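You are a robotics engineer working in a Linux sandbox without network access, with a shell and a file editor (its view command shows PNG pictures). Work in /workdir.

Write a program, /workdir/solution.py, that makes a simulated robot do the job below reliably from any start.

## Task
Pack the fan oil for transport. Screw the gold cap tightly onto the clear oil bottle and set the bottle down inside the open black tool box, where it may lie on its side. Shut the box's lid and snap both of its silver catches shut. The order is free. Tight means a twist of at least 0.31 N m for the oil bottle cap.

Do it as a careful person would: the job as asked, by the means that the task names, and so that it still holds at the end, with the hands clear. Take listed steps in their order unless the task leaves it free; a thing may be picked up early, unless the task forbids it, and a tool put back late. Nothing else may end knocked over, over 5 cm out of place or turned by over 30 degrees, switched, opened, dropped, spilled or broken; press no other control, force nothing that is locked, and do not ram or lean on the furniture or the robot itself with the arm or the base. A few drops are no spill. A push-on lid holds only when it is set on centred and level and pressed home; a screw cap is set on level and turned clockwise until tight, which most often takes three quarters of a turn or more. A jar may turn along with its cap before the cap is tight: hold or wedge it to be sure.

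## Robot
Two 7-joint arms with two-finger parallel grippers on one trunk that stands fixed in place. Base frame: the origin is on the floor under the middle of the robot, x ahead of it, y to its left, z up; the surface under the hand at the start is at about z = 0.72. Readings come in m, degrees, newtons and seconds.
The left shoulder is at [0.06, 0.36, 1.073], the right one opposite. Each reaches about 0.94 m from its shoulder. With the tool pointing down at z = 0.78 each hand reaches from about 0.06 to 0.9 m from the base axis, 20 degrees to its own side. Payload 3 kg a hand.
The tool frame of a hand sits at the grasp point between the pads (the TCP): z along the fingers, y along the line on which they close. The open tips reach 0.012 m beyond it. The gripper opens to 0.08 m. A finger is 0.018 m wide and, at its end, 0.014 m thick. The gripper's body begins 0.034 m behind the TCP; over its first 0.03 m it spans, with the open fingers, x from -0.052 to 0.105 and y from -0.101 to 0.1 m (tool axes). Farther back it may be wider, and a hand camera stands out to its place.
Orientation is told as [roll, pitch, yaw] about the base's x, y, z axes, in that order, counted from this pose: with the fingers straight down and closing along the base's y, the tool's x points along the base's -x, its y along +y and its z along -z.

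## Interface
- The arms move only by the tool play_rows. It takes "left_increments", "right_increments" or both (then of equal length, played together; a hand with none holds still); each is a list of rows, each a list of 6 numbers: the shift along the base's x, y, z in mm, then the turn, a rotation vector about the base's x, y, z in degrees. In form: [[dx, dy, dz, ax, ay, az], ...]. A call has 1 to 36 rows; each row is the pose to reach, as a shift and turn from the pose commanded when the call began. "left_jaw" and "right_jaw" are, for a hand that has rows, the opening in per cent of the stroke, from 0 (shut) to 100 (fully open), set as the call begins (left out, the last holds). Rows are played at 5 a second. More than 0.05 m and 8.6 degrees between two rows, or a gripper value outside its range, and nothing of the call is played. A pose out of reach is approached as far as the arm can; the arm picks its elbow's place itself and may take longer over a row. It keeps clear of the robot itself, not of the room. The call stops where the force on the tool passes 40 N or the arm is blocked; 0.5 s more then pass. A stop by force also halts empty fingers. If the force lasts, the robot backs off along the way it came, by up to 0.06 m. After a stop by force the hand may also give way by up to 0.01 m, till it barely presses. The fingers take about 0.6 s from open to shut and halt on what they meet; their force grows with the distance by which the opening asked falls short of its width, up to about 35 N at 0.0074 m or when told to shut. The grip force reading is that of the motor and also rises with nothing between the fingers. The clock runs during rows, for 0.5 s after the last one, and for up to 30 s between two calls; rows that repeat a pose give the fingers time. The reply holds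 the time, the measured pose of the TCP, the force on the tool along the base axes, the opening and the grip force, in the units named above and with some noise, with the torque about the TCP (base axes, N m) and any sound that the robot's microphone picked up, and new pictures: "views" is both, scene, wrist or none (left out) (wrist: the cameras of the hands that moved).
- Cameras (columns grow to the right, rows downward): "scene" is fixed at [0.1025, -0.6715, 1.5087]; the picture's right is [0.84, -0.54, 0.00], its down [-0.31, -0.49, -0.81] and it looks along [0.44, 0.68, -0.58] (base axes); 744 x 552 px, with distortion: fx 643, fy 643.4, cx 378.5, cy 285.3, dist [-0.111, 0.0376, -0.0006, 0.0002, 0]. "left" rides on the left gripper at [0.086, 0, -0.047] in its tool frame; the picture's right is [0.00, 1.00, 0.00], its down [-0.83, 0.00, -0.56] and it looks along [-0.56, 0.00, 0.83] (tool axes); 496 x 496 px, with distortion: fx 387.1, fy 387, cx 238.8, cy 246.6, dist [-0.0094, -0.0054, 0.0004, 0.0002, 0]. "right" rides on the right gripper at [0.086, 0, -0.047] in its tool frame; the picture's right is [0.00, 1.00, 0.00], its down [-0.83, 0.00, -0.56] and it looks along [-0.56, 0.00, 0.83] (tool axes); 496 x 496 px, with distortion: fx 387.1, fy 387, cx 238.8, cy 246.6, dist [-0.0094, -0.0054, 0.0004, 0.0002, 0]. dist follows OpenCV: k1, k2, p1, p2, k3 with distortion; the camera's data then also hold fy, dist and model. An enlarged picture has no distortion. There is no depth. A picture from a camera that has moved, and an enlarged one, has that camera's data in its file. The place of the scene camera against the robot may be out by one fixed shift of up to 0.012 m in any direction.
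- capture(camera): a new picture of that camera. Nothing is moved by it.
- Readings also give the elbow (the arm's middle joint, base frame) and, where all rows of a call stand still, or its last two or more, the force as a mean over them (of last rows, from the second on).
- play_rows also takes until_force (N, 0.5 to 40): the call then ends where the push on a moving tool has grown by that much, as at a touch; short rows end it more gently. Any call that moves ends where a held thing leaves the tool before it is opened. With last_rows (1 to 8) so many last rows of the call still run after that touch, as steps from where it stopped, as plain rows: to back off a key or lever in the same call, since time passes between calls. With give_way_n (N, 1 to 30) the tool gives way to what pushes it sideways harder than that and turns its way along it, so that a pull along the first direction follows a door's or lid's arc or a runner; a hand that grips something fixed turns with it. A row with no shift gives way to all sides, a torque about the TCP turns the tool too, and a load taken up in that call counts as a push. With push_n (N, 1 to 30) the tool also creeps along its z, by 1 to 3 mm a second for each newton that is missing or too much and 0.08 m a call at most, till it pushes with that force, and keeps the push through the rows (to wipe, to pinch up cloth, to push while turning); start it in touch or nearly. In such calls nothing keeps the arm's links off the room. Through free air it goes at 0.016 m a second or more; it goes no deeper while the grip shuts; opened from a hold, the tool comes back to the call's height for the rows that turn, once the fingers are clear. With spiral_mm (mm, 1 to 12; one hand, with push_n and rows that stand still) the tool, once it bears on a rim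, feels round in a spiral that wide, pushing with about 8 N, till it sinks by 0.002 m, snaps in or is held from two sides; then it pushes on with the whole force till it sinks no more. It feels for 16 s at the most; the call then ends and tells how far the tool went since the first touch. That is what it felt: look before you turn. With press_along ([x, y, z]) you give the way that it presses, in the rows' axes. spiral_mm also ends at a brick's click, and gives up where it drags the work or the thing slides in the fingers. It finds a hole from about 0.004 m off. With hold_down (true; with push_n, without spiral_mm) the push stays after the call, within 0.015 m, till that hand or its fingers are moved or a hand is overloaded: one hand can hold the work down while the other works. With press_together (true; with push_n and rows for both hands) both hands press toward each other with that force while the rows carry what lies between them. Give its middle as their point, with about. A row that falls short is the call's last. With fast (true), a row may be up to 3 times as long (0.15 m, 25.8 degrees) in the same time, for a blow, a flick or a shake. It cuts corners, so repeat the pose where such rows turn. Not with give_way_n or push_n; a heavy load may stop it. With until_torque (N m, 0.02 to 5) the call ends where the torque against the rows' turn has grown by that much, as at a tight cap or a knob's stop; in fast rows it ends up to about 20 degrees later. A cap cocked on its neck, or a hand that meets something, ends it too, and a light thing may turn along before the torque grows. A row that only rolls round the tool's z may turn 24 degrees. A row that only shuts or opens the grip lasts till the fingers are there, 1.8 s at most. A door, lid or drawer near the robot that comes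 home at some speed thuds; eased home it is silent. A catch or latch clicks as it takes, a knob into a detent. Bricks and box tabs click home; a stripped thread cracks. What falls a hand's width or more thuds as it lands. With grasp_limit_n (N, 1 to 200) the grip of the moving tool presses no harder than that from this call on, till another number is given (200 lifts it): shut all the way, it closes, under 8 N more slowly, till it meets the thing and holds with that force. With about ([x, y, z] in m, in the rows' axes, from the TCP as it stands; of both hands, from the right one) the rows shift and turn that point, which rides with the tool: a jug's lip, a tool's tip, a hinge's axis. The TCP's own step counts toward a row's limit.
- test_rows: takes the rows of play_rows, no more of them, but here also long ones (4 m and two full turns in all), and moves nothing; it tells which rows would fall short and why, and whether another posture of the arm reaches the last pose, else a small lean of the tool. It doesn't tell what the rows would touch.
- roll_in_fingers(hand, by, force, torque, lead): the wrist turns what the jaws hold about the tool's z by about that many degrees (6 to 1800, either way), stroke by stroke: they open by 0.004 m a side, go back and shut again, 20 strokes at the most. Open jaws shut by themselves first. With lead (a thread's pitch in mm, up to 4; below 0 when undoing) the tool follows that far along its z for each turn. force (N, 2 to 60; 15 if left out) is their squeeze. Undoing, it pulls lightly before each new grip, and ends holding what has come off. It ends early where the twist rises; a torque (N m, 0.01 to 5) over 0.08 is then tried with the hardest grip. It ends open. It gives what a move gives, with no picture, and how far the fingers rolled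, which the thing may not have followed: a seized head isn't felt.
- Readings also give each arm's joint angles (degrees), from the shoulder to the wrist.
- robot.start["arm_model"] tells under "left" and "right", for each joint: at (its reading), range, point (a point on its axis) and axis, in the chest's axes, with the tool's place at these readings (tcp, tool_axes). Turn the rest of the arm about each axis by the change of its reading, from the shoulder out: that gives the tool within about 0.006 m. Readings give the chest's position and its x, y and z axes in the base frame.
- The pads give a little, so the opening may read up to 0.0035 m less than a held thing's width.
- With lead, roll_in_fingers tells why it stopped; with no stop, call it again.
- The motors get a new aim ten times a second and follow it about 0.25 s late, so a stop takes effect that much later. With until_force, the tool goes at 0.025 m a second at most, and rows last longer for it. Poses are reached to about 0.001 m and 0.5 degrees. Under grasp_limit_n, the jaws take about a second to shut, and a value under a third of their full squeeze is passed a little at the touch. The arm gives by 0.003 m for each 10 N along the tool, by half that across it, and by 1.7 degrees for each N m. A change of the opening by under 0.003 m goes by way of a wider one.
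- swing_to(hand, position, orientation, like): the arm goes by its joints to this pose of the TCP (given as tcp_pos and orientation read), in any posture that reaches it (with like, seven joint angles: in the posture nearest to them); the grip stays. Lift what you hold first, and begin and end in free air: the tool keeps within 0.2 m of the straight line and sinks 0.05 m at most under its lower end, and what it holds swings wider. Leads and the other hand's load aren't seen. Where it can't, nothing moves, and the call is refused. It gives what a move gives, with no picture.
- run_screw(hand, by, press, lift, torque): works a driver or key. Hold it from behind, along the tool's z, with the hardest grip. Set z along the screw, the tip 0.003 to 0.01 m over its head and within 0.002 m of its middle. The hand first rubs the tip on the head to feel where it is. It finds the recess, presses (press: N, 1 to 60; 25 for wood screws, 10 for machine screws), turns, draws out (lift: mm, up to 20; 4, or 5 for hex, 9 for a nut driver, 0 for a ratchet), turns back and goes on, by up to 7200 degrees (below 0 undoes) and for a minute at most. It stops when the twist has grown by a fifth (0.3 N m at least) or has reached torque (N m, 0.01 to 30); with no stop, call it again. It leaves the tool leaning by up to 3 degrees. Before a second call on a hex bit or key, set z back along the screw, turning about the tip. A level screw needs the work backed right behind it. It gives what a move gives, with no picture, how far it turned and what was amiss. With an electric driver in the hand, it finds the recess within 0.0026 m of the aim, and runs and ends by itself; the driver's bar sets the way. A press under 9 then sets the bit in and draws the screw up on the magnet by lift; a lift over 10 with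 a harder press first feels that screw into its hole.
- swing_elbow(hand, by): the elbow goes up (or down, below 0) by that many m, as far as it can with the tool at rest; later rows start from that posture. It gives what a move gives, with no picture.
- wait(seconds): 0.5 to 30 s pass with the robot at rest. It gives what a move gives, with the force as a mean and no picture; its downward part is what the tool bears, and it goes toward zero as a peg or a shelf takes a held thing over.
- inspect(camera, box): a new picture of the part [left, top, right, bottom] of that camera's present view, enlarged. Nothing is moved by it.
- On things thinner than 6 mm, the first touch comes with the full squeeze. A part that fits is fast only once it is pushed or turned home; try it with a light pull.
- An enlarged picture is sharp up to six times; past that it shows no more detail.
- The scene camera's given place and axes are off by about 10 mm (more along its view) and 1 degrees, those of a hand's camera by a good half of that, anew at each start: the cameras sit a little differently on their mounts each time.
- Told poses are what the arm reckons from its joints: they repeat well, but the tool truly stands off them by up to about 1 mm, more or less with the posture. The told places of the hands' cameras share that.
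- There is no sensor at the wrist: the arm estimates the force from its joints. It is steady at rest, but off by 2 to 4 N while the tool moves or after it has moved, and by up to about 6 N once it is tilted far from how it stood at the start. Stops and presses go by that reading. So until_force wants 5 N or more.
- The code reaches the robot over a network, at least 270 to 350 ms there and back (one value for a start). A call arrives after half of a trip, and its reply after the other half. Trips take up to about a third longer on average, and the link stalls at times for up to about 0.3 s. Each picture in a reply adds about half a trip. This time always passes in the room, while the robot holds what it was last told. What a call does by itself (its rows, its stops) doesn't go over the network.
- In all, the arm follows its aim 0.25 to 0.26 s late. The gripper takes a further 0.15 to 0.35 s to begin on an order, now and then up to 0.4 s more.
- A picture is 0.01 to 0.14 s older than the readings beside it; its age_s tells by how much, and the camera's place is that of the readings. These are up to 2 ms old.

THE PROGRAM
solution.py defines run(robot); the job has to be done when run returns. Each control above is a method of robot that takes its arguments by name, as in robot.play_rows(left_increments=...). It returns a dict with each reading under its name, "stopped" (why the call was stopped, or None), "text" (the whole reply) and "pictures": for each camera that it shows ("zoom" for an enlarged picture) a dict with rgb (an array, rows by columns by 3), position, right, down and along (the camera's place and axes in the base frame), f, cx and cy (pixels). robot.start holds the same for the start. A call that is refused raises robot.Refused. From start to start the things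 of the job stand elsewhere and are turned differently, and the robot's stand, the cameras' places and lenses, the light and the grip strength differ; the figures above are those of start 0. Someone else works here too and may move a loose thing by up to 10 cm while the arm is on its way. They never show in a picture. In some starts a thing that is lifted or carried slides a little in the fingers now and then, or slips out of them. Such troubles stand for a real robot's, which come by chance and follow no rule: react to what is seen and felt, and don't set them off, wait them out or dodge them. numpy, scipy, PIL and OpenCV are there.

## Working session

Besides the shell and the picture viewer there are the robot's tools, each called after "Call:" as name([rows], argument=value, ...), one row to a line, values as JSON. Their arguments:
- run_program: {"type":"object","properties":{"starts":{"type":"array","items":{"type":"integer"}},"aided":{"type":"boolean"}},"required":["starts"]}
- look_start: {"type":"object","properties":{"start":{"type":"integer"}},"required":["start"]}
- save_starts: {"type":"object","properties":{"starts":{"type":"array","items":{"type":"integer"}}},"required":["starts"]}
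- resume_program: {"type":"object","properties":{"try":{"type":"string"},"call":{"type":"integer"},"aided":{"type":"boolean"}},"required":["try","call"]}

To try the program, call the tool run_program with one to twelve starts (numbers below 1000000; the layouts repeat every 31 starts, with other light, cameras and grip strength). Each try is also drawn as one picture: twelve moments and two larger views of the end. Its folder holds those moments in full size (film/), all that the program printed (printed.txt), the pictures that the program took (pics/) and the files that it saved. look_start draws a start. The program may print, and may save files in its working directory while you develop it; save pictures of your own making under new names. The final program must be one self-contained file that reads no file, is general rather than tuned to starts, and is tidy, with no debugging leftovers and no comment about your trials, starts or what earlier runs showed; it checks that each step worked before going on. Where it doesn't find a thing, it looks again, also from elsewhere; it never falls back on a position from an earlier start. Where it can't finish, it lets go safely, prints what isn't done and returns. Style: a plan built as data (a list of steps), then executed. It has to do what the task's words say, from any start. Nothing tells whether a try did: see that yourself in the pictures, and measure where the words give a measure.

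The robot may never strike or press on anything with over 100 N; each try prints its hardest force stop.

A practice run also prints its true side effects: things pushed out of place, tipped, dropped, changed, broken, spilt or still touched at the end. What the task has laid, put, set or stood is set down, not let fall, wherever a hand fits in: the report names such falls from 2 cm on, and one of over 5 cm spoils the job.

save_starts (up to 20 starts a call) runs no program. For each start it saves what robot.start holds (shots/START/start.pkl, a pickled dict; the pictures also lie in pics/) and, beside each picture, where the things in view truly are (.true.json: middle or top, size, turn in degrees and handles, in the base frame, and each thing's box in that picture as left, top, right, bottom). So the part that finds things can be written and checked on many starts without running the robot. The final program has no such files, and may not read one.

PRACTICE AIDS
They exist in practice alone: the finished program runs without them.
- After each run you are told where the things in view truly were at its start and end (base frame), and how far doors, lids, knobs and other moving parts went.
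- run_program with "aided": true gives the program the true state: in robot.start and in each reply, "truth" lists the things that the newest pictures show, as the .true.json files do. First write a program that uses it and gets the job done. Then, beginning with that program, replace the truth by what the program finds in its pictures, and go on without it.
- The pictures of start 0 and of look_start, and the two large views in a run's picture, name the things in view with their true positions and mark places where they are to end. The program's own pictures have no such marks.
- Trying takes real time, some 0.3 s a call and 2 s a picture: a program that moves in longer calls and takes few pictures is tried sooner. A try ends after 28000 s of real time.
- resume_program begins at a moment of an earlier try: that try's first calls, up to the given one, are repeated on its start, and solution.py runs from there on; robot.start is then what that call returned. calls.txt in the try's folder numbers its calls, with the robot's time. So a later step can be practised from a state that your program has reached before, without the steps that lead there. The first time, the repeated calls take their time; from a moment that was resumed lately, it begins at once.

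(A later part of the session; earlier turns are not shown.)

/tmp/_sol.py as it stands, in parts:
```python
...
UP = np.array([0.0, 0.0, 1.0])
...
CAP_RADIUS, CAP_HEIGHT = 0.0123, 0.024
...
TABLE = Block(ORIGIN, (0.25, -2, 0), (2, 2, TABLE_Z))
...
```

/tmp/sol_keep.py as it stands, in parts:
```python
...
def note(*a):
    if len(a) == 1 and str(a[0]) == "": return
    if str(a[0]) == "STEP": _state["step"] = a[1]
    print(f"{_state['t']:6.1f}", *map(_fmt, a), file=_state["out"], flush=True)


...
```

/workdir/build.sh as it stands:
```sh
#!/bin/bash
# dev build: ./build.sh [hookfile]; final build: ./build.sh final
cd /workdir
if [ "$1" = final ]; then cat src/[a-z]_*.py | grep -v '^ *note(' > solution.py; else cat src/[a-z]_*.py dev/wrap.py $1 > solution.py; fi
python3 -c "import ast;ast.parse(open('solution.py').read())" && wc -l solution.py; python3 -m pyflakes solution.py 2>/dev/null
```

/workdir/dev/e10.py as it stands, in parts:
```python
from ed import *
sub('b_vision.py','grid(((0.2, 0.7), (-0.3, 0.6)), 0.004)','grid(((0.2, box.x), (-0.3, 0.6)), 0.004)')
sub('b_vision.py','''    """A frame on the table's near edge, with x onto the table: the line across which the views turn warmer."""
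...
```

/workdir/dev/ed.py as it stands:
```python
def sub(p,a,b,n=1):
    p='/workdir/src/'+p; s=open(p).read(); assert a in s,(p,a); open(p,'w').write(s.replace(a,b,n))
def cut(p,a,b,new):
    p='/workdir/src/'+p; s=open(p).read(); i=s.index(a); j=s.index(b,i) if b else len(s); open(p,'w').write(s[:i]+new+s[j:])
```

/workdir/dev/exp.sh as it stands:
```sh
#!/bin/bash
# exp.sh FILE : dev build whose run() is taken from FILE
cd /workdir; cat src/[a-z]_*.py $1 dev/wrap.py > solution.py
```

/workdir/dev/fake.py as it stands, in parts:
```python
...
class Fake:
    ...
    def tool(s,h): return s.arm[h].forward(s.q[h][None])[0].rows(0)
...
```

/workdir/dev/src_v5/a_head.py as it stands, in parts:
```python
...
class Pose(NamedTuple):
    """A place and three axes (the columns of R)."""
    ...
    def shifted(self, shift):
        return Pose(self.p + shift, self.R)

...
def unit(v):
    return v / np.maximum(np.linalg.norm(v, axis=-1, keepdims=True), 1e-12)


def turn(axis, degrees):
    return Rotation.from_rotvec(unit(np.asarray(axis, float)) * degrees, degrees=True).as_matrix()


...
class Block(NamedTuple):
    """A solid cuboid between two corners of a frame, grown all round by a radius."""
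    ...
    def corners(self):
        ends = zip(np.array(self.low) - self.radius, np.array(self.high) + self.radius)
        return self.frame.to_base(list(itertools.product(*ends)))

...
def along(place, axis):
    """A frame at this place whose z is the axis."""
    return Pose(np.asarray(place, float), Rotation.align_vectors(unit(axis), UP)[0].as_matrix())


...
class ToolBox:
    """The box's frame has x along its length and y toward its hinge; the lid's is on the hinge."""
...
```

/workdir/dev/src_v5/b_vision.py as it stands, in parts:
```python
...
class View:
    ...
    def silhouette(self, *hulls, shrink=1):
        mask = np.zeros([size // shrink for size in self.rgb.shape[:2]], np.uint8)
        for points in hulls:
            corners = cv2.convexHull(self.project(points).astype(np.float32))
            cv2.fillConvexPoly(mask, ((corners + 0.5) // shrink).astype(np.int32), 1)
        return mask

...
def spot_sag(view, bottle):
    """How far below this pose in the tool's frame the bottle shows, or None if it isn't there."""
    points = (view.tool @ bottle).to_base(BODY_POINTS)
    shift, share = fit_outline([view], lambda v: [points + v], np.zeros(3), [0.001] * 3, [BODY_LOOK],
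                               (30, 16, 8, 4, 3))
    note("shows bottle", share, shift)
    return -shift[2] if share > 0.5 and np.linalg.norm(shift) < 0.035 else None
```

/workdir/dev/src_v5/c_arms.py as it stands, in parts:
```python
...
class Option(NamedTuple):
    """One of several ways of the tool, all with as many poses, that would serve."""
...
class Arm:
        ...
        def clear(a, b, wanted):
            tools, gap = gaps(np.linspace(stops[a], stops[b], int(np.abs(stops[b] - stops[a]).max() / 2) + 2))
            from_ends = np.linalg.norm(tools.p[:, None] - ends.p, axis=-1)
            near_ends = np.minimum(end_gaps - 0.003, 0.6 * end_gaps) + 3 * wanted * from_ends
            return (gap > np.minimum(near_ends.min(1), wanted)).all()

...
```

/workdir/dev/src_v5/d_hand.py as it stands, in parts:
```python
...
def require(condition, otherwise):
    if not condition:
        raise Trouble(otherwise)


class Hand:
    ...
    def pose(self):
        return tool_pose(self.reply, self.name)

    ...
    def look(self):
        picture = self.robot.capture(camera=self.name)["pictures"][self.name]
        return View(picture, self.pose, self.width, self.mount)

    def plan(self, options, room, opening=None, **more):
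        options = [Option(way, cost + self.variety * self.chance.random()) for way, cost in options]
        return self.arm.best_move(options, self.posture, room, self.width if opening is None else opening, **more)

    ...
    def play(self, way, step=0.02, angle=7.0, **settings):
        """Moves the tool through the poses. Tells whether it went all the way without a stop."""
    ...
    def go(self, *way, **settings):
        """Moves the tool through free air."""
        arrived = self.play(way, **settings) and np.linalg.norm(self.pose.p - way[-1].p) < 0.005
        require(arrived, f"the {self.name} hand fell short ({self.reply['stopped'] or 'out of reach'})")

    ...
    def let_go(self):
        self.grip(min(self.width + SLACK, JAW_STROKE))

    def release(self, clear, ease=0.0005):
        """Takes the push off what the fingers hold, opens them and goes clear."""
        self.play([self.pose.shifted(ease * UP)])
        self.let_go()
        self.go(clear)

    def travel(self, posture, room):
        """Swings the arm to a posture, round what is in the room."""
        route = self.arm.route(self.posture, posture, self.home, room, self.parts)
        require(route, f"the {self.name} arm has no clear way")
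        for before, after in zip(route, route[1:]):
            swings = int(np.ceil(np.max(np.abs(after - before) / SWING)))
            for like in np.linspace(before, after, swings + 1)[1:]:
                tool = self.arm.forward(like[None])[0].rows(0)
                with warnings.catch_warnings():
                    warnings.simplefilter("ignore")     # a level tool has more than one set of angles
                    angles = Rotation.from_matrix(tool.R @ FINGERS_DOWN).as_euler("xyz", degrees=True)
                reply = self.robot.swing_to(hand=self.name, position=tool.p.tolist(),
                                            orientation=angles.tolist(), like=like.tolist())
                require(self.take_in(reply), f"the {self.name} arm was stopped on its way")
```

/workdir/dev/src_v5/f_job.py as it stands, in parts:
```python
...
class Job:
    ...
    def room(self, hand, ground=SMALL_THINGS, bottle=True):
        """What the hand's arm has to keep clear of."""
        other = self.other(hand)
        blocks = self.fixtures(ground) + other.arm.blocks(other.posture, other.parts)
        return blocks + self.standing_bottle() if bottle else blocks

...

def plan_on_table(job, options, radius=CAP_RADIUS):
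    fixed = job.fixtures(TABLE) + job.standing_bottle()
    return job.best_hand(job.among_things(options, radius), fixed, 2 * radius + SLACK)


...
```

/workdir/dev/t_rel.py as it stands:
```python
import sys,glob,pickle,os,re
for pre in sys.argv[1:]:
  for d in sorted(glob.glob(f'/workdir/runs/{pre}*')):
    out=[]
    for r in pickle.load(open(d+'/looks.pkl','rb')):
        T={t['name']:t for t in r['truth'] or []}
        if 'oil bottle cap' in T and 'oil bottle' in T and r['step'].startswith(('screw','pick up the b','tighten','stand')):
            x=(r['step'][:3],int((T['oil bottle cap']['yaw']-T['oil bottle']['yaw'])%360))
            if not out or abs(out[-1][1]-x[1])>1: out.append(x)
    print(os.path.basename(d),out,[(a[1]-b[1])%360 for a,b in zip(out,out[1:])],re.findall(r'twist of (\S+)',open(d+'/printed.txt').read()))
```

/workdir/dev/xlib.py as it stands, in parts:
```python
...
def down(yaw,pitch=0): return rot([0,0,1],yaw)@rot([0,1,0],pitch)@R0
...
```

```bash
cd /workdir; cat src/c_arms.py; cat dev/ed.py; grep -n "release\|let_go" src/*.py
```

```text
# ---------------------------------------------------------------- where the arms fit

ORIGIN = Pose(np.zeros(3), np.eye(3))
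TABLE = Block(ORIGIN, (0.25, -2, 0), (2, 2, TABLE_Z))
SMALL_THINGS = Block(ORIGIN, (0.25, -2, 0), (2, 2, TABLE_Z + 0.04))
FIXTURES = [Block(ORIGIN, (-2, -2, 0), (2, -0.8, 3)),                       # beyond the work space
            Block(ORIGIN, (-0.1, -0.42, 0), (0.14, 0.42, 0.74), 0.02),      # the trunk
            Block(ORIGIN, (0.06, 0.36, 0.7), (0.06, 0.36, 1.05), 0.11),     # the shoulders
            Block(ORIGIN, (0.06, -0.36, 0.7), (0.06, -0.36, 1.05), 0.11)]
GRIPPER = [Block(ORIGIN, (-0.012, -0.094, -0.064), (0.012, 0.094, -0.042), 0.008),
           Block(ORIGIN, (-0.01, -0.08, -0.082), (0.01, 0.08, -0.082), 0.022),
           Block(ORIGIN, (-0.046, -0.016, -0.09), (-0.03, 0.016, -0.044), 0.006),
           Block(ORIGIN, (0.076, -0.012, -0.068), (0.104, 0.012, -0.045), 0.011),   # the camera
           Block(ORIGIN, (0.04, 0, -0.085), (0.085, 0, -0.085), 0.022),
           Block(ORIGIN, (0, -0.06, -0.135), (0, 0.06, -0.135), 0.03),
           Block(ORIGIN, (0, 0, -0.245), (0, 0, -0.125), 0.047)]
SWING = np.array([35, 35, 35, 35, 60, 60, 150])     # the most that each joint turns in one swing


def fingers(opening):
    blocks = []
    for (low, high, thick), side in itertools.product(((-0.01, 0.01, 0.012), (-0.032, -0.02, 0.022)), (-1, 1)):
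        inner, outer = sorted((side * (opening / 2 + 0.002), side * (opening / 2 + thick)))
        blocks.append(Block(ORIGIN, (-0.007, inner, low), (0.007, outer, high), 0.002))
    return blocks


def carried(blocks, tool):
    """Blocks of the tool's frame, in the base frame."""
    return [block._replace(frame=tool @ block.frame) for block in blocks]


def clearance(room, centres, radii):
    """The least gap between the blocks of a room and each set of balls."""
    return np.min([(block.distance(centres) - radii).min(-1) for block in room], axis=0)


def tool_clearance(room, tools, parts, enough=0.04):
    """For each pose of the tool, the least gap between these parts of it and the room, up to enough."""
    balls = np.vstack([part.balls() for part in parts])
    centres, radii = balls[:, :3], balls[:, 3]
    middle = (centres.min(0) + centres.max(0)) / 2
    reach = (np.linalg.norm(centres - middle, axis=1) + radii).max()
    middles, gap = tools.p + tools.R @ middle, np.full(len(tools.p), enough)
    for block in room:
        near = block.distance(middles) - reach < gap
        if near.any():
            placed = tools.p[near, None] + centres @ tools.R[near].swapaxes(1, 2)
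            gap[near] = np.minimum(gap[near], clearance([block], placed, radii))
    return gap


class Option(NamedTuple):
    """One of several ways of the tool, all with as many poses, that would serve."""
    way: list
    cost: float = 0.0


class Move(NamedTuple):
    """A chosen way, with the arm's postures at its beginning and its end, and the room that it fits."""
    way: list
    cost: float
    first: np.ndarray
    last: np.ndarray
    room: list


class Arm:
    """One arm's kinematics. Postures are rows of seven joint angles, and tools are rows of poses."""

    def __init__(self, start, hand):
        model = start["arm_model"][hand]
        chest = Pose(np.array(start["chest position"]), np.array(start["chest axes"]).T)
        self.rest = np.array(model["at"])
        self.points = chest.to_base(model["point"])
        self.axes = unit(np.array(model["axis"]) @ chest.R.T)
        self.tool = chest @ Pose(np.array(model["tcp"]), np.array(model["tool_axes"]).T)
        self.sense = np.sign(self.axes[0][2])   # the two arms count their rolls opposite ways
        self.low, self.high = np.array(model["range"]).T + [[5], [-5]]
        self.low[3], self.high[5] = 34, 140     # neither a straight elbow nor a folded wrist

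    def forward(self, postures):
        """The tools, and each joint's points and axes."""
        R, shift, points, axes = np.tile(np.eye(3), (len(postures), 1, 1)), 0.0, [], []
        for point, axis, angle in zip(self.points, self.axes, np.radians(postures - self.rest).T):
            points.append(R @ point + shift)
            axes.append(R @ axis)
            R = R @ Rotation.from_rotvec(angle[:, None] * axis).as_matrix()
            shift = points[-1] - R @ point
        return Pose(R @ self.tool.p + shift, R @ self.tool.R), np.array(points), np.array(axes)

    def solve(self, goals, postures, rounds):
        """The postures that the least joint motion leads to, and which of them reach their goals."""
        for _ in range(rounds):
            tools, points, axes = self.forward(postures)
            miss = np.c_[goals.p - tools.p, 0.3 * np.radians(turn_between(tools.R, goals.R))]
            slope = np.concatenate([np.cross(axes, tools.p - points), 0.3 * axes], -1).swapaxes(0, 1)
            pull = np.linalg.solve(slope.swapaxes(1, 2) @ slope + 1e-4 * np.eye(6), miss[..., None])
            change = np.degrees(slope @ pull)[..., 0]
            change /= np.maximum(np.abs(change).max(1, keepdims=True) / 20, 1)
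            postures = np.clip(postures + change, self.low, self.high)
        return postures, np.linalg.norm(miss, axis=1) < 0.001

    def seeds(self, place):
        """Postures from which to look for those that reach a place."""
        toward = self.sense * bearing(place - self.points[0])
        return [[toward - 0.8 * swivel, 15, swivel, 110, forearm, 70, wrist]
                for swivel, forearm, wrist in itertools.product((0, -45, 45), (0, -80, 80), (-135, 45))]

    def links(self, postures):
        """The arm from its elbow to its wrist as capsules: two ends and a radius."""
        _, points, axes = self.forward(postures)
        elbow, wrist, to_elbow = points[3], points[4], -self.sense * axes[4]
        return [(points[2], (points[0] + 3 * points[2]) / 4, 0.065),
                (elbow - 0.05 * axes[3], elbow + 0.05 * axes[3], 0.07),
                (wrist, wrist + 0.36 * to_elbow, 0.062),
                (wrist + 0.08 * axes[5], wrist + 0.04 * axes[5] + 0.2 * to_elbow, 0.052),
                (wrist, points[6] - 0.107 * self.sense * axes[6], 0.052)]

    def link_clearance(self, room, postures):
        links = self.links(postures)
        centres = np.concatenate([np.linspace(a, b, 6, axis=1) for a, b, _ in links], axis=1)
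        return clearance(room, centres, np.repeat([radius for _, _, radius in links], 6))

    def blocks(self, posture, parts):
        """The arm and the parts on its tool, for the other arm to keep clear of."""
        tools, _, _ = self.forward(posture[None])
        return ([capsule(a[0], b[0], radius) for a, b, radius in self.links(posture[None])]
                + carried(parts, tools.rows(0)))

    def best_move(self, options, now, room, opening, onward=False, moving=None):
        """The option that the arm follows with most room and ease, or None.

        Onward ways begin in the present posture. Moving holds further blocks for each pose.
        """
        if not options:
            return None
        stages = []
        for index in range(len(options[0].way)):
            legs = [(option.way[max(index - 1, 0)], option.way[index]) for option in options]
            before, after = (Pose(*map(np.array, zip(*poses))) for poses in zip(*legs))
            blocks = room + moving[index] if moving else room
            stages += [(tools, blocks) for tools in between(before, after, 0.045, 12)]

        cost = np.array([option.cost for option in options], float)
        for parts, needed, liked in ((GRIPPER, 0.005, 0.03), (fingers(opening), 0.002, 0.012)):
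            gap = np.min([tool_clearance(blocks, tools, parts) for tools, blocks in stages], axis=0)
            cost += np.where(gap < needed, np.inf, ramp(gap, liked, 0) ** 2)

        best, ranked = None, np.argsort(cost, kind="stable")[:np.isfinite(cost).sum()]
        for batch in np.split(ranked, range(48, len(ranked), 48)):
            if not len(batch) or best and best.cost < cost[batch[0]] + 0.1:
                break
            seeds = np.array([[now] if onward else self.seeds(options[index].way[0].p) for index in batch])
            for index, first, last, strain in self.follow(stages, np.repeat(batch, seeds.shape[1]), np.vstack(seeds)):
                total = cost[index] + strain + abs(first[2]) / 500 + np.abs(first - now).sum() / 2000
                if not best or total < best.cost:
                    best = Move(options[index].way, total, first, last, room)
        return best

    def follow(self, stages, chosen, seeds):
        """Of the chosen ways, those that the arm gets through, with its first and last posture and its strain."""
        first, _ = self.solve(stages[0][0].rows(chosen), seeds, 20)
        last, strain = first, np.zeros(len(chosen))
        for tools, blocks in stages:
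            last, reached = self.solve(tools.rows(chosen), last, 3)
            gap = self.link_clearance(blocks, last)
            margin = np.minimum(last - self.low, self.high - last).min(1)
            strain = np.maximum(strain, ramp(gap, 0.08, 0) ** 2 + ramp(margin, 25, 0) ** 2)
            good = reached & (gap > 0.015)
            chosen, first, last, strain = chosen[good], first[good], last[good], strain[good]
            if not len(chosen):
                break
        return zip(chosen, first, last, strain)

    def route(self, start, goal, home, room, parts):
        """The shortest chain of postures from start to goal that the joints can swing through, or None."""
        def gaps(postures):
            tools, _, _ = self.forward(postures)
            return tools, np.minimum(tool_clearance(room, tools, parts), self.link_clearance(room, postures))

        def clear(a, b, wanted):
            tools, gap = gaps(np.linspace(stops[a], stops[b], int(np.abs(stops[b] - stops[a]).max() / 2) + 2))
            from_ends = np.linalg.norm(tools.p[:, None] - ends.p, axis=-1)
            near_ends = np.minimum(end_gaps - 0.003, 0.6 * end_gaps) + 3 * wanted * from_ends
            return (gap > np.minimum(near_ends.min(1), wanted)).all()

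        stops = [start, goal, home]
        ends, end_gaps = gaps(np.array(stops[:2]))
        for end in (0, 1):
            tool = ends.rows(end)
            backs = (0, -0.1 * tool.R[:, 2], 0.15 * unit((self.points[0] - tool.p) * [1, 1, 0]))
            shifts = np.array([rise * UP + back for rise in (0, 0.06, 0.16, 0.3) for back in backs][1:])
            stops += list(self.solve(ends.rows([end] * len(shifts)).shifted(shifts),
                                     np.tile(stops[end], (len(shifts), 1)), 20)[0])
        effort = 1 + np.abs((np.array(stops)[:, None] - stops) / SWING).max(-1)

        for wanted in (0.03, 0.012):
            queue, reached = [(0.0, 0.0, (0,))], set()
            while queue:
                _, spent, order = heapq.heappop(queue)
                last = order[-1]
                if last in reached or len(order) > 1 and not clear(order[-2], last, wanted):
                    continue
                if last == 1:
                    return [stops[index] for index in order]
                reached.add(last)
                for index, more in enumerate(effort[last]):
                    to_goal = 0 if index == 1 else effort[index, 1]
                    heapq.heappush(queue, (spent + more + to_goal, spent + more, (*order, index)))
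        return None


def sub(p,a,b,n=1):
    p='/workdir/src/'+p; s=open(p).read(); assert a in s,(p,a); open(p,'w').write(s.replace(a,b,n))
def cut(p,a,b,new):
    p='/workdir/src/'+p; s=open(p).read(); i=s.index(a); j=s.index(b,i) if b else len(s); open(p,'w').write(s[:i]+new+s[j:])
src/d_hand.py:102:    def let_go(self):
src/d_hand.py:105:    def release(self, clear, ease=0.0005):
src/d_hand.py:108:        self.let_go()
src/f_job.py:289:    hand.release(clear)
src/f_job.py:398:    hand.let_go()
src/f_job.py:414:        hand.release(hand.pose.shifted(0.05 * UP), ease=0.0025)
src/f_job.py:454:    hand.release(down.shifted(0.06 * UP))
src/f_job.py:626:            hand.let_go()
```

```bash
cd /workdir/dev; cat > e13.py <<'E'
from ed import *
sub('b_vision.py','''    return -shift[2] if share > 0.5 and np.linalg.norm(shift) < 0.035 else None
''','''    return -shift[2] if share > 0.5 and np.linalg.norm(shift) < 0.035 else None


def came_along(before, after):
    """Whether the edges between the open fingers show at the same place in two views."""
    inner = before.width / 2 - 0.003
    gap = Block(before.tool, (0, -inner, -0.005), (CAP_RADIUS, inner, 0.03))
    looked = before.silhouette(gap.corners()) * before.unhidden > 0
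    edges = [np.gradient(cv2.GaussianBlur(view.warm, (0, 0), 3), axis=0)[looked] for view in (before, after)]
    note("came along", np.corrcoef(edges)[0, 1])
    return np.corrcoef(edges)[0, 1] > 0.75
''')
cut('d_hand.py','    def release(self','    def travel(','''    def takes_along(self, toward):
        """Moves the open fingers a little toward a pose. Tells whether what is between them came along."""
        before = self.look()
        self.go(self.pose.shifted(0.012 * unit(toward.p - self.pose.p)))
        return came_along(before, self.look())

''')
sub('f_job.py','''def plan_on_table(job''','''def release(job, hand, clear, ease=0.0005):
    """Takes the push off what the fingers hold, opens them and goes clear.

    A thing that clings to a pad is pressed down again and peeled off by a tilt of the tool.
    """
    hand.play([hand.pose.shifted(ease * UP)])
    hand.let_go()
    here, tilts = hand.pose, [12, -12, 20, -20]
    while hand.takes_along(clear):
        require(tilts, "it clings to a finger")
        pressed = here.shifted(-0.003 * UP)
        peel = Option([pressed, Pose(pressed.p, turn(here.R[:, 1], tilts.pop(0)) @ here.R), here])
        fits = hand.plan([peel], job.room(hand, TABLE, bottle=False), onward=True)
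        note("peel", bool(fits))
        hand.play(peel.way if fits else [here], step=0.005, angle=3)
    hand.go(clear)


def plan_on_table(job''')
sub('f_job.py','    hand.release(clear)\n','    release(job, hand, clear)\n')
sub('f_job.py','''    hand.let_go()
    hand.go(over)
''','''    release(job, hand, over, ease=0)
''')
sub('f_job.py','hand.release(hand.pose.shifted(0.05 * UP), ease=0.0025)','release(job, hand, hand.pose.shifted(0.05 * UP), ease=0.0025)')
sub('f_job.py','hand.release(down.shifted(0.06 * UP))','release(job, hand, down.shifted(0.06 * UP))')
E
python3 e13.py; cat looks.py; cat load.py | head -30; cat ../runs/041_start724768/pics/202_right.json; ls ../runs/041_start724768/pics ../runs/043_start724768/pics | grep png | tr '\n' ' '
```

```text
from load import *; S=load('f'); from mont import mont
np.set_printoptions(precision=4,suppress=True,linewidth=200)
def looks(run):
    out=[]
    for r in pickle.load(open(f'/workdir/runs/{run}/looks.pkl','rb')):
        v=S.View(dict(r['picture'],rgb=cv2.imdecode(r['picture']['rgb'],1)),S.Pose(*r['tool']),r['width'],r['mount'])
        v.step,v.hand,v.mount,v.call=r['step'],r['hand'],r['mount'],r['call']; v.T={}
        for t in r['truth'] or []: v.T.setdefault(t['name'],{}).update(t)
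        out.append(v)
    return out
def crop(v,p,hulls=(),r=40,k=5,img=None):
    c=v.project(np.array(p)); M=np.array([[k,0,r*k-c[0]*k],[0,k,r*k-c[1]*k]])
    im=cv2.warpAffine(v.rgb[:,:,::-1] if img is None else img,M,(int(2*r*k),int(2*r*k)),flags=cv2.INTER_CUBIC)
    for hh in hulls:
        q=(v.project(hh)-c)*k+r*k
        cv2.polylines(im,[cv2.convexHull(q.astype(np.float32)).round().astype(int)],True,(0,255,0),1)
    return im
def draw(v,hulls=()):
    im=v.rgb[:,:,::-1].copy()
    for hh in hulls: cv2.polylines(im,[cv2.convexHull(v.project(hh).astype(np.float32)).round().astype(int)],True,(0,255,0),1)
    return im
def true_box(a,lid=105):
    b=[v.T['tool box'] for v in a if 'tool box' in v.T][0]; c=b.get('centre',b.get('top')); return S.ToolBox(c[0],c[1],b['yaw'],lid)
import glob,sys,types,pickle,time
import numpy as np, cv2
def load(upto='z'):
    src=''.join(open(f).read() for f in sorted(glob.glob('/workdir/src/[a-z]_*.py')) if f.split('/')[-1][0]<=upto)
    open('/tmp/_sol.py','w').write(src)
    sys.path.insert(0,'/tmp'); sys.modules.pop('_sol',None); sys.dont_write_bytecode=True
    import _sol; return _sol
{"position": [0.5111, -0.2614, 0.8994], "right": [-0.7074, 0.7068, -0.0063], "down": [0.5811, 0.5866, 0.5641], "along": [0.4024, 0.3954, -0.8257], "f": 387.1, "cx": 238.8, "cy": 246.6, "fy": 387.0, "dist": [-0.0094, -0.0054, 0.0004, 0.0002, 0], "model": "radial", "age_s": 0.052}200_right.png 202_right.png 205_right.png 207_right.png 209_right.png 211_right.png 213_right.png 215_right.png 217_right.png 219_right.png 221_right.png 202_right.png 204_right.png 206_right.png 208_right.png 210_right.png 212_right.png 214_right.png 216_right.png 
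```

```bash
cd /workdir; cat > dev/x21.py <<'E'


def run(robot):
    job = Job(robot)
    job.box = ToolBox(0.505, -0.184, 106)
    hand = job.right
    release(job, hand, hand.pose.shifted(0.06 * UP))
    hand.look()
E
dev/exp.sh dev/x21.py; grep -c "" solution.py
```

```text
1961
```

Call:
resume_program(try="040_start724768", call=163, aided=true)

```text
start 724768: the program ran to its end; ended at 305 s after 11 calls; force stops 0; side effects: none; picture: runs/047_start724768/film.png
truly, at the start (base frame, m): oil bottle middle [0.571, 0.314, 0.786], turned -171.0 degrees; tool box top [0.504, -0.184, 0.724], turned 106.0 degrees; tool box lid middle [0.336, -0.233, 0.938], turned to 105.0 degrees (shut 0.0, open 105.0); right tool box catch middle [0.596, -0.041, 0.828], turned to 60.1 degrees (shut 0.0, open 100.0); left tool box catch middle [0.658, -0.256, 0.828], turned to 60.1 degrees (shut 0.0, open 100.0)
truly, at the end (base frame, m): oil bottle middle [0.576, -0.204, 0.79], turned -104.0 degrees; tool box top [0.504, -0.184, 0.724], turned 106.0 degrees; tool box lid middle [0.336, -0.233, 0.938], turned to 105.0 degrees (shut 0.0, open 105.0); right tool box catch middle [0.596, -0.041, 0.828], turned to 60.2 degrees (shut 0.0, open 100.0); left tool box catch middle [0.658, -0.256, 0.828], turned to 60.2 degrees (shut 0.0, open 100.0); oil bottle cap middle [0.576, -0.204, 0.848], turned -158.0 degrees; tool box middle [0.505, -0.184, 0.781], turned 106.0 degrees; masking tape middle [0.535, -0.29, 0.736], turned -74.0 degrees; pliers middle [0.518, -0.098, 0.732], turned -74.0 degrees; spanner middle [0.477, -0.109, 0.728], turned -74.0 degrees; tape measure middle [0.428, -0.123, 0.757], turned -74.0 degrees; steel parts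 dish middle [0.73, 0.17, 0.733], turned -90.0 degrees
truly, parts that move: tool box lid turns from 0 (shut) to 105 (open) degrees: 105 at the start, 105 to 105 on the way, 105 at the end; right tool box catch turns from 0 (shut) to 100 (open) degrees: 60.1 at the start, 60.1 to 60.2 on the way, 60.2 at the end; left tool box catch turns from 0 (shut) to 100 (open) degrees: 60.1 at the start, 60.1 to 60.2 on the way, 60.2 at the end; rim ring clip turns from 0 (shut) to 80 (open) degrees: 80 at the start, 80 to 80 on the way, 80 at the end
```

```bash
cd /workdir; cut -c1-220 runs/047_start724768/out.txt
```

```text
 295.8   look 0 call 3 r [ 0.5719 -0.2003  0.8519] 0.0477 bottle[0.578, -0.207, 0.791]y-104.0t3 le cap[0.58, -0.209, 0.849]y-158.0t3 tlid=105.0  rtch=60.2  ltch=60.2
 297.2   look 1 call 5 r [ 0.572  -0.2003  0.8639] 0.0477 bottle[0.578, -0.207, 0.803]y-104.0t3 le cap[0.58, -0.209, 0.861]y-158.0t3 tlid=105.0  rtch=60.2  ltch=60.2
 297.2 came along 0.9838
 297.2 peel True
 301.4   look 2 call 7 r [ 0.5729 -0.2002  0.8529] 0.0477 bottle[0.576, -0.204, 0.79]y-104.0t0 le cap[0.576, -0.204, 0.848]y-158.0t0 tlid=105.0  rtch=60.2  ltch=60.2
 302.8   look 3 call 9 r [ 0.5718 -0.2     0.8639] 0.0477 bottle[0.576, -0.204, 0.79]y-104.0t0 le cap[0.576, -0.204, 0.848]y-158.0t0 tlid=105.0  rtch=60.2  ltch=60.2
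 302.8 came along -0.01737
 304.6   look 4 call 11 r [ 0.5726 -0.1997  0.9123] 0.0477 bottle[0.576, -0.204, 0.79]y-104.0t0 le cap[0.576, -0.204, 0.848]y-158.0t0 tlid=105.0  rtch=60.2  ltch=60.2
 304.6 END cpu 0.772
```

```bash
cd /workdir; cat dev/hook_drop.py; echo ------; cat dev/hook_capturn.py; echo -----; cat dev/hook_force.py; grep -l "lost what" runs/03[456]*/printed.txt; ./build.sh
```

```text
# test: the fingers let go once while the cap, and once while the bottle, is carried
_drops = {"cap": DROP_CAP, "bottle": DROP_BOTTLE}
_approach = Job.approach
def _dropping(self, hand, move):
    way = _approach(self, hand, move)
    if hand.load:
        kind = "cap" if hand.load.high[2] == 0 else "bottle"
        if _drops[kind]:
            _drops[kind] -= 1
            if not _drops[kind]:
                if kind == "bottle": hand.go(hand.pose._replace(R=turn(heading(1e5 * hand.pose.p[0]), 42) @ hand.pose.R))
                else: hand.go(Pose(hand.pose.p + 0.05 * unit((hand.taken_at.p - hand.pose.p) * [1, 1, 0]), turn(heading(1e5 * hand.pose.p[0]), 14) @ hand.pose.R))
                hand.grip(0.05)
                raise Trouble("TEST DROP")
    return way
Job.approach = _dropping
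------

def _tips(job):
    middle = job.cap.p
    for k in range(4):
        views = job.look_at(job.left, middle, 0.2)
        middle, gold = find_gold(views, job.box, grid(around(middle, 0.05), 0.001) + above((0, 0), 0.012))
        place, share = fit_outline(views, lambda v: [along(above(v, 0.012), heading(20) if k % 2 else UP).to_base(CAP_POINTS)], middle[:2], [0.001] * 2, [CAP_LOOK], (16, 8, 4, 3))
        middle = above(place, 0.012)
        note("cap", middle, gold, share)
        turn_up(job, raising_ways(middle, 20, 0, 62, [(above(middle, 0.016), 0)]))
    job.look_at(job.left, middle, 0.2)
PLAN[2:] = [Step("tips", _tips)]
TRIES = 1
-----
_get = _Recorder.__getattr__
def _g(self, name):
    f = _get(self, name)
    def call(**k):
        r = f(**k)
        if _state["step"].startswith(("tighten", "stand the")) and name != "capture":
            h = "left" if "left_increments" in k or k.get("hand") == "left" else "right"
            note("F", self.n, h[0], np.round(k.get(h + "_increments", [[0]])[-1], 1), "R", r["right_tcp_pos"], r["right_ft_force"], "L", r["left_tcp_pos"], r["left_ft_force"])
        return r
    return call
_Recorder.__getattr__ = _g
runs/034_start668539/printed.txt
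runs/034_start757785/printed.txt
runs/034_start943110/printed.txt
runs/035_start479170/printed.txt
runs/035_start665427/printed.txt
runs/035_start859818/printed.txt
1953 solution.py
```

Call:
run_program(starts=[3101,3104,3107,3110,3113,3116,3119,3122], aided=true)

```text
start 3101: the program ran to its end; ended at 474 s after 247 calls; force stops 0; side effects: none; picture: runs/048_start3101/film.png
truly, at the start (base frame, m): oil bottle middle [0.512, 0.01, 0.786], turned 0.0 degrees; tool box top [0.636, -0.328, 0.724], turned -58.0 degrees; tool box lid middle [0.784, -0.236, 0.938], turned to 105.0 degrees (shut 0.0, open 105.0); right tool box catch middle [0.586, -0.491, 0.828], turned to 60.1 degrees (shut 0.0, open 100.0); left tool box catch middle [0.468, -0.3, 0.828], turned to 60.1 degrees (shut 0.0, open 100.0)
truly, at the end (base frame, m): tool box lid middle [0.634, -0.329, 0.887], turned to -0.0 degrees (shut 0.0, open 105.0); right tool box catch middle [0.598, -0.483, 0.843], turned to 0.0 degrees (shut 0.0, open 100.0); left tool box catch middle [0.48, -0.292, 0.843], turned to 0.0 degrees (shut 0.0, open 100.0)
truly, parts that move: tool box lid turns from 0 (shut) to 105 (open) degrees: 105 at the start, -0 to 105 on the way, -0 at the end; right tool box catch turns from 0 (shut) to 100 (open) degrees: 60.1 at the start, 0 to 60.4 on the way, 0 at the end; left tool box catch turns from 0 (shut) to 100 (open) degrees: 60.1 at the start, 0 to 60.4 on the way, 0 at the end; left table drawer slides from 0 (shut) to 300 (open) mm: 0 at the start, 0 to 0 on the way, 0 at the end; rim ring clip turns from 0 (shut) to 80 (open) degrees: 80 at the start, 80 to 80 on the way, 80 at the end; right table drawer slides from 0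 (shut) to 300 (open) mm: 0 at the start, 0 to 0 on the way, 0 at the end
Couldn't set the cap on the bottle: the left hand lost what it held
The cap took a twist of 0.56 N m.
The oil is packed.

start 3104: the program ran to its end; ended at 440 s after 254 calls; force stops 0; side effects: none; picture: runs/048_start3104/film.png
truly, at the start (base frame, m): oil bottle middle [0.496, 0.191, 0.786], turned 169.0 degrees; tool box top [0.558, -0.098, 0.724], turned 103.0 degrees; tool box lid middle [0.388, -0.139, 0.938], turned to 105.0 degrees (shut 0.0, open 105.0); right tool box catch middle [0.656, 0.041, 0.828], turned to 60.1 degrees (shut 0.0, open 100.0); left tool box catch middle [0.709, -0.177, 0.828], turned to 60.1 degrees (shut 0.0, open 100.0)
truly, at the end (base frame, m): tool box lid middle [0.56, -0.098, 0.887], turned to -0.0 degrees (shut 0.0, open 105.0); right tool box catch middle [0.643, 0.037, 0.843], turned to 0.0 degrees (shut 0.0, open 100.0); left tool box catch middle [0.695, -0.181, 0.843], turned to 0.0 degrees (shut 0.0, open 100.0)
truly, parts that move: tool box lid turns from 0 (shut) to 105 (open) degrees: 105 at the start, -0 to 105 on the way, -0 at the end; right tool box catch turns from 0 (shut) to 100 (open) degrees: 60.1 at the start, 0 to 60.3 on the way, 0 at the end; left tool box catch turns from 0 (shut) to 100 (open) degrees: 60.1 at the start, 0 to 60.3 on the way, 0 at the end; left table drawer slides from 0 (shut) to 300 (open) mm: 0 at the start, 0 to 0 on the way, 0 at the end; rim ring clip turns from 0 (shut) to 80 (open) degrees: 80 at the start, 80 to 80 on the way, 80 at the end
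The cap took a twist of 0.43 N m.
The oil is packed.

start 3107: the program ran to its end; ended at 464 s after 242 calls; force stops 0; side effects: none; picture: runs/048_start3107/film.png
truly, at the start (base frame, m): oil bottle middle [0.615, 0.125, 0.786], turned -64.0 degrees; tool box top [0.658, -0.302, 0.724], turned 97.0 degrees; tool box lid middle [0.485, -0.324, 0.938], turned to 105.0 degrees (shut 0.0, open 105.0); right tool box catch middle [0.771, -0.174, 0.828], turned to 60.1 degrees (shut 0.0, open 100.0); left tool box catch middle [0.799, -0.397, 0.828], turned to 60.1 degrees (shut 0.0, open 100.0)
truly, at the end (base frame, m): tool box lid middle [0.66, -0.301, 0.887], turned to -0.0 degrees (shut 0.0, open 105.0); right tool box catch middle [0.756, -0.175, 0.843], turned to 0.1 degrees (shut 0.0, open 100.0); left tool box catch middle [0.786, -0.397, 0.843], turned to 0.1 degrees (shut 0.0, open 100.0)
truly, parts that move: tool box lid turns from 0 (shut) to 105 (open) degrees: 105 at the start, -0 to 105 on the way, -0 at the end; right tool box catch turns from 0 (shut) to 100 (open) degrees: 60.1 at the start, 0.1 to 60.4 on the way, 0.1 at the end; left tool box catch turns from 0 (shut) to 100 (open) degrees: 60.1 at the start, 0.1 to 60.3 on the way, 0.1 at the end; left table drawer slides from 0 (shut) to 300 (open) mm: 0 at the start, 0 to 0 on the way, 0 at the end; rim ring clip turns from 0 (shut) to 80 (open) degrees: 80 at the start, 80 to 80 on the way, 80 at the end; right table drawer slides from 0 (shut) to 300 (open) mm: 0 at the start, 0 to 0 on the way, 0 at the end
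Couldn't set the cap on the bottle: the left hand lost what it held
The cap took a twist of 0.45 N m.
The oil is packed.

start 3110: the program ran to its end; ended at 442 s after 252 calls; force stops 0; side effects: none; picture: runs/048_start3110/film.png
truly, at the start (base frame, m): oil bottle middle [0.518, 0.043, 0.786], turned 14.0 degrees; tool box top [0.569, -0.231, 0.724], turned 82.0 degrees; tool box lid middle [0.396, -0.208, 0.938], turned to 105.0 degrees (shut 0.0, open 105.0); right tool box catch middle [0.711, -0.137, 0.828], turned to 60.1 degrees (shut 0.0, open 100.0); left tool box catch middle [0.681, -0.359, 0.828], turned to 60.1 degrees (shut 0.0, open 100.0)
truly, at the end (base frame, m): tool box lid middle [0.571, -0.231, 0.887], turned to -0.0 degrees (shut 0.0, open 105.0); right tool box catch middle [0.697, -0.134, 0.843], turned to 0.0 degrees (shut 0.0, open 100.0); left tool box catch middle [0.667, -0.356, 0.843], turned to 0.0 degrees (shut 0.0, open 100.0)
truly, parts that move: tool box lid turns from 0 (shut) to 105 (open) degrees: 105 at the start, -0 to 105 on the way, -0 at the end; right tool box catch turns from 0 (shut) to 100 (open) degrees: 60.1 at the start, 0 to 60.4 on the way, 0 at the end; left tool box catch turns from 0 (shut) to 100 (open) degrees: 60.1 at the start, 0 to 60.3 on the way, 0 at the end; left table drawer slides from 0 (shut) to 300 (open) mm: 0 at the start, 0 to 0 on the way, 0 at the end; rim ring clip turns from 0 (shut) to 80 (open) degrees: 80 at the start, 80 to 80 on the way, 80 at the end; right table drawer slides from 0 (shut) to 300 (open) mm: 0 at the start, 0 to 0 on the way, 0 at the end
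The cap took a twist of 0.41 N m.
The oil is packed.

start 3113: the program ran to its end; ended at 384 s after 198 calls; force stops 0; side effects: none; picture: runs/048_start3113/film.png
truly, at the start (base frame, m): oil bottle middle [0.498, 0.189, 0.786], turned 47.0 degrees; tool box top [0.574, -0.28, 0.724], turned 74.0 degrees; tool box lid middle [0.406, -0.233, 0.938], turned to 105.0 degrees (shut 0.0, open 105.0); right tool box catch middle [0.728, -0.207, 0.828], turned to 60.1 degrees (shut 0.0, open 100.0); left tool box catch middle [0.667, -0.422, 0.828], turned to 60.1 degrees (shut 0.0, open 100.0)
truly, at the end (base frame, m): tool box lid middle [0.576, -0.28, 0.887], turned to -0.0 degrees (shut 0.0, open 105.0); right tool box catch middle [0.714, -0.202, 0.843], turned to 0.0 degrees (shut 0.0, open 100.0); left tool box catch middle [0.654, -0.418, 0.843], turned to 0.1 degrees (shut 0.0, open 100.0)
truly, parts that move: tool box lid turns from 0 (shut) to 105 (open) degrees: 105 at the start, -0 to 105 on the way, -0 at the end; right tool box catch turns from 0 (shut) to 100 (open) degrees: 60.1 at the start, 0 to 60.3 on the way, 0 at the end; left tool box catch turns from 0 (shut) to 100 (open) degrees: 60.1 at the start, 0.1 to 60.3 on the way, 0.1 at the end; left table drawer slides from 0 (shut) to 300 (open) mm: 0 at the start, 0 to 0 on the way, 0 at the end; rim ring clip turns from 0 (shut) to 80 (open) degrees: 80 at the start, 80 to 80 on the way, 80 at the end
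The cap took a twist of 0.51 N m.
The oil is packed.

start 3116: the program ran to its end; ended at 404 s after 212 calls; force stops 0; side effects: none; picture: runs/048_start3116/film.png
truly, at the start (base frame, m): oil bottle middle [0.487, 0.408, 0.786], turned 66.0 degrees; tool box top [0.521, -0.186, 0.724], turned 74.0 degrees; tool box lid middle [0.353, -0.139, 0.938], turned to 105.0 degrees (shut 0.0, open 105.0); right tool box catch middle [0.674, -0.113, 0.828], turned to 60.1 degrees (shut 0.0, open 100.0); left tool box catch middle [0.614, -0.328, 0.828], turned to 60.1 degrees (shut 0.0, open 100.0); tool box middle [0.522, -0.186, 0.781], turned 74.0 degrees
truly, at the end (base frame, m): tool box lid middle [0.523, -0.186, 0.887], turned to -0.0 degrees (shut 0.0, open 105.0); right tool box catch middle [0.661, -0.108, 0.843], turned to 0.1 degrees (shut 0.0, open 100.0); left tool box catch middle [0.601, -0.324, 0.843], turned to 0.1 degrees (shut 0.0, open 100.0)
truly, parts that move: tool box lid turns from 0 (shut) to 105 (open) degrees: 105 at the start, -0 to 105 on the way, -0 at the end; right tool box catch turns from 0 (shut) to 100 (open) degrees: 60.1 at the start, 0.1 to 60.3 on the way, 0.1 at the end; left tool box catch turns from 0 (shut) to 100 (open) degrees: 60.1 at the start, 0.1 to 60.3 on the way, 0.1 at the end; left table drawer slides from 0 (shut) to 300 (open) mm: 0 at the start, 0 to 0 on the way, 0 at the end; rim ring clip turns from 0 (shut) to 80 (open) degrees: 80 at the start, 80 to 80 on the way, 80 at the end
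The cap took a twist of 0.43 N m.
The oil is packed.

start 3119: the program ran to its end; ended at 392 s after 206 calls; force stops 0; side effects: none; picture: runs/048_start3119/film.png
truly, at the start (base frame, m): oil bottle middle [0.571, 0.314, 0.786], turned -171.0 degrees; tool box top [0.504, -0.184, 0.724], turned 106.0 degrees; tool box lid middle [0.336, -0.233, 0.938], turned to 105.0 degrees (shut 0.0, open 105.0); right tool box catch middle [0.596, -0.041, 0.828], turned to 60.1 degrees (shut 0.0, open 100.0); left tool box catch middle [0.658, -0.256, 0.828], turned to 60.1 degrees (shut 0.0, open 100.0); tool box middle [0.505, -0.184, 0.781], turned 106.0 degrees; masking tape middle [0.535, -0.29, 0.736], turned -74.0 degrees
truly, at the end (base frame, m): oil bottle middle [0.569, -0.201, 0.79], turned -103.0 degrees; tool box lid middle [0.506, -0.184, 0.887], turned to -0.0 degrees (shut 0.0, open 105.0); right tool box catch middle [0.583, -0.046, 0.843], turned to 0.1 degrees (shut 0.0, open 100.0); left tool box catch middle [0.645, -0.261, 0.843], turned to 0.1 degrees (shut 0.0, open 100.0)
truly, parts that move: tool box lid turns from 0 (shut) to 105 (open) degrees: 105 at the start, -0 to 105 on the way, -0 at the end; right tool box catch turns from 0 (shut) to 100 (open) degrees: 60.1 at the start, 0.1 to 60.3 on the way, 0.1 at the end; left tool box catch turns from 0 (shut) to 100 (open) degrees: 60.1 at the start, 0.1 to 60.3 on the way, 0.1 at the end; left table drawer slides from 0 (shut) to 300 (open) mm: 0 at the start, 0 to 0 on the way, 0 at the end; rim ring clip turns from 0 (shut) to 80 (open) degrees: 80 at the start, 80 to 80 on the way, 80 at the end
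The cap took a twist of 0.59 N m.
The oil is packed.

start 3122: the program ran to its end; ended at 379 s after 189 calls; force stops 0; side effects: none; picture: runs/048_start3122/film.png
truly, at the start (base frame, m): oil bottle middle [0.608, 0.041, 0.786], turned -41.0 degrees; tool box top [0.729, -0.237, 0.724], turned -105.0 degrees; tool box lid middle [0.897, -0.284, 0.938], turned to 105.0 degrees (shut 0.0, open 105.0); right tool box catch middle [0.576, -0.311, 0.828], turned to 60.1 degrees (shut 0.0, open 100.0); left tool box catch middle [0.635, -0.095, 0.828], turned to 60.1 degrees (shut 0.0, open 100.0)
truly, at the end (base frame, m): oil bottle middle [0.777, -0.244, 0.79], turned 155.0 degrees; tool box lid middle [0.727, -0.237, 0.887], turned to -0.0 degrees (shut 0.0, open 105.0); right tool box catch middle [0.589, -0.315, 0.843], turned to 0.1 degrees (shut 0.0, open 100.0); left tool box catch middle [0.648, -0.099, 0.843], turned to 0.1 degrees (shut 0.0, open 100.0)
truly, parts that move: tool box lid turns from 0 (shut) to 105 (open) degrees: 105 at the start, -0 to 105 on the way, -0 at the end; right tool box catch turns from 0 (shut) to 100 (open) degrees: 60.1 at the start, 0.1 to 60.4 on the way, 0.1 at the end; left tool box catch turns from 0 (shut) to 100 (open) degrees: 60.1 at the start, 0.1 to 60.3 on the way, 0.1 at the end; left table drawer slides from 0 (shut) to 300 (open) mm: 0 at the start, 0 to 0 on the way, 0 at the end; right table drawer slides from 0 (shut) to 300 (open) mm: 0 at the start, 0 to 0 on the way, 0 at the end
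The cap took a twist of 0.41 N m.
The oil is packed.
```

```bash
cd /workdir/dev; python3 t_rel.py 048; for d in ../runs/048_*; do echo -n "$d "; grep -h "came along\|peel" $d/out.txt | awk '{printf "%s ", $NF}'; echo -n " | seats "; grep -c " seat " $d/out.txt; done; grep -n "DROP_CAP" -r /workdir/runs/*/solution.py | grep "=" | head -3; grep -l "TEST DROP" ../runs/*/printed.txt | head -40 | tr '\n' ' '
```

```text
048_start3101 [('scr', 333), ('scr', 90), ('tig', 63)] [243, 27] ['0.56']
048_start3104 [('scr', 236), ('scr', 13), ('tig', 326)] [223, 47] ['0.43']
048_start3107 [('scr', 25), ('scr', 144), ('tig', 116)] [241, 28] ['0.45']
048_start3110 [('scr', 166), ('scr', 76), ('scr', 348), ('scr', 283), ('tig', 257)] [90, 88, 65, 26] ['0.41']
048_start3113 [('scr', 358), ('scr', 115), ('tig', 89)] [243, 26] ['0.51']
048_start3116 [('scr', 69), ('scr', 186), ('tig', 159)] [243, 27] ['0.43']
048_start3119 [('scr', 219), ('scr', 336), ('tig', 309)] [243, 27] ['0.59']
048_start3122 [('scr', 41), ('scr', 159), ('tig', 131)] [242, 28] ['0.41']
../runs/048_start3101 0.05273 0.1861 0.1458  | seats 1
../runs/048_start3104 0.04794 0.117 0.01483  | seats 18
../runs/048_start3107 0.09358 0.1518 0.002549  | seats 1
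../runs/048_start3110 0.1042 0.08785 0.09361 0.06553 0.05423 0.01492  | seats 1
../runs/048_start3113 0.06527 0.1931 0.02951  | seats 3
../runs/048_start3116 0.06552 0.09859 -0.004041 0.01887  | seats 1
../runs/048_start3119 -0.008898 -0.01261 0.04329 0.05853  | seats 2
../runs/048_start3122 0.07856 0.1143 0.04811  | seats 1
/workdir/runs/025_start1242/solution.py:1822:DROP_CAP, DROP_BOTTLE = 0, 1
/workdir/runs/025_start1242/solution.py:1825:_drops = {"cap": DROP_CAP, "bottle": DROP_BOTTLE}
/workdir/runs/025_start1258/solution.py:1822:DROP_CAP, DROP_BOTTLE = 0, 1
../runs/025_start1242/printed.txt ../runs/025_start1258/printed.txt ../runs/025_start1263/printed.txt ../runs/025_start1264/printed.txt ../runs/027_start1552/printed.txt ../runs/027_start1553/printed.txt ../runs/027_start1557/printed.txt ../runs/027_start1565/printed.txt ../runs/028_start1551/printed.txt ../runs/028_start1554/printed.txt ../runs/028_start1562/printed.txt ../runs/028_start1564/printed.txt ../runs/029_start1551/printed.txt ../runs/029_start1554/printed.txt ../runs/029_start1559/printed.txt ../runs/030_start1551/printed.txt ../runs/030_start1554/printed.txt 
```

```bash
cd /workdir/dev; grep -A60 "STEP pick up the cap" ../runs/048_start3104/out.txt | grep -v "  ! " | cut -c1-200 | head -50; grep "stroke\|twists" ../runs/048_start3104/out.txt | cut -c1-220; for r in 026 032 034 035 039 048; do for d in ../runs/${r}_*; do echo -n "$(grep -c ' seat ' $d/out.txt) "; done; done
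```

```text
  56.3 STEP pick up the cap
  61.1   look 12 call 38 l [0.5726 0.2696 0.8426] 0.049 bottle[0.496, 0.191, 0.786]y169.0t0 le cap[0.57, 0.27, 0.732]y-90.0t0 tlid=105.0  rtch=60.1  ltch=60.1
  61.1 spot cap [0.5729 0.2707] 0.9978 0.9796
  66.2   look 13 call 40 l [0.5719 0.2699 0.8416] 0.049 bottle[0.496, 0.191, 0.786]y169.0t0 le cap[0.57, 0.27, 0.732]y-90.0t0 tlid=105.0  rtch=60.1  ltch=60.1
  66.2 spot cap [0.5706 0.2701] 1 0.9388
  66.2 bias [-0.001  -0.0008] [0.5716 0.2709 0.732 ]
  78.6 take [-0.0004 -0.0002  0.    ] 0.024
  78.6 STEP set the cap on the bottle
  78.6 carry 18 [1.537,0.8898,0.1076,0]
  83.9 carried [-29.   1.  28.  -0.  -4.   0.   2.]
  84.9   look 14 call 52 l [0.4997 0.19   0.9   ] 0.024 bottle[0.496, 0.191, 0.786]y169.0t0 le cap[0.499, 0.189, 0.894]y-90.0t0 tlid=105.0  rtch=60.1  ltch=60.1
  84.9 spot ring [0.4967 0.1908 0.717 ] 0.8414
  90.0   look 15 call 54 l [0.5001 0.1905 0.8999] 0.024 bottle[0.496, 0.191, 0.786]y169.0t0 le cap[0.5, 0.191, 0.894]y39.0t0 tlid=105.0  rtch=60.1  ltch=60.1
  90.0 spot ring [0.4995 0.1918 0.7167] 0.7945
  90.0 bias [-0.0014 -0.0009] [0.4979 0.192  0.83  ]
  90.0 carry 12 [0.8487,0.898,0.002545,0]
  92.0 carried [-20.   0.  20.   0.  -2.  -0.   2.]
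  92.0   look 16 call 56 l [0.4982 0.1918 0.8978] 0.024 bottle[0.496, 0.191, 0.786]y169.0t0 le cap[0.498, 0.192, 0.892]y45.0t0 tlid=105.0  rtch=60.1  ltch=60.1
  97.4 seat [0.0002 0.0003 0.0175]
 101.0 seat [-0.0003 -0.0012  0.0175]
 104.8 seat [-0.0008 -0.0003  0.0176]
 108.6 seat [-0.0011  0.0007  0.0172]
 112.2 seat [ 0.0015 -0.0009  0.0176]
 116.0 seat [0.0003 0.0014 0.0173]
 120.6 seat [0.0022 0.0007 0.0174]
 124.3 seat [-0.0014 -0.0009  0.0171]
 128.0 seat [-0.0007  0.0016  0.0175]
 131.7 seat [ 0.0007 -0.002   0.0175]
 136.2 seat [-0.002  -0.      0.0172]
 139.9 seat [0.002  0.0018 0.0174]
 143.6 seat [-0.001  -0.0022  0.0174]
 147.4 seat [-0.0018  0.0015  0.0175]
 151.0 seat [ 0.0014 -0.0001  0.0174]
 154.6 seat [0.0012 0.0029 0.0173]
 158.4 seat [0.0001 0.003  0.0173]
 163.2 seat [-0.0025 -0.0015 -0.0001]
 165.8   look 17 call 115 l [0.4957 0.1907 0.8528] 0.048 bottle[0.496, 0.191, 0.786]y169.0t0 le cap[0.496, 0.191, 0.847]y45.0t0 tlid=105.0  rtch=60.1  ltch=60.1
 167.2   look 18 call 117 l [0.4956 0.1914 0.8643] 0.048 bottle[0.496, 0.191, 0.786]y169.0t0 le cap[0.496, 0.191, 0.847]y45.0t0 tlid=105.0  rtch=60.1  ltch=60.1
 167.2 came along 0.04794
 168.8 STEP screw the cap down
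 171.8   look 19 call 121 l [0.4972 0.1919 0.9147] 0.048 bottle[0.496, 0.191, 0.786]y169.0t0 le cap[0.496, 0.191, 0.847]y45.0t0 tlid=105.0  rtch=60.1  ltch=60.1
 171.8 spot cap [0.5002 0.1921] 0.9831 1
 198.1 stroke -140 [ 0.0004  0.0013 -0.0013]
 203.1 stroke -140 [ 0.0015  0.0013 -0.0027]
 290.7 twists [ 0.    0.01 -0.05 -0.05  0.12  0.15  0.32  0.4   0.32  0.64  0.65  0.44  0.42  0.16  0.48  0.6   0.39]
5 5 5 10 10 3 1 1 17 3 2 4 1 1 1 1 6 3 0 2 1 1 1 8 1 1 2 3 19 2 2 6 1 4 2 6 1 3 4 2 1 9 1 1 4 3 10 3 1 18 1 1 3 1 2 1 
```

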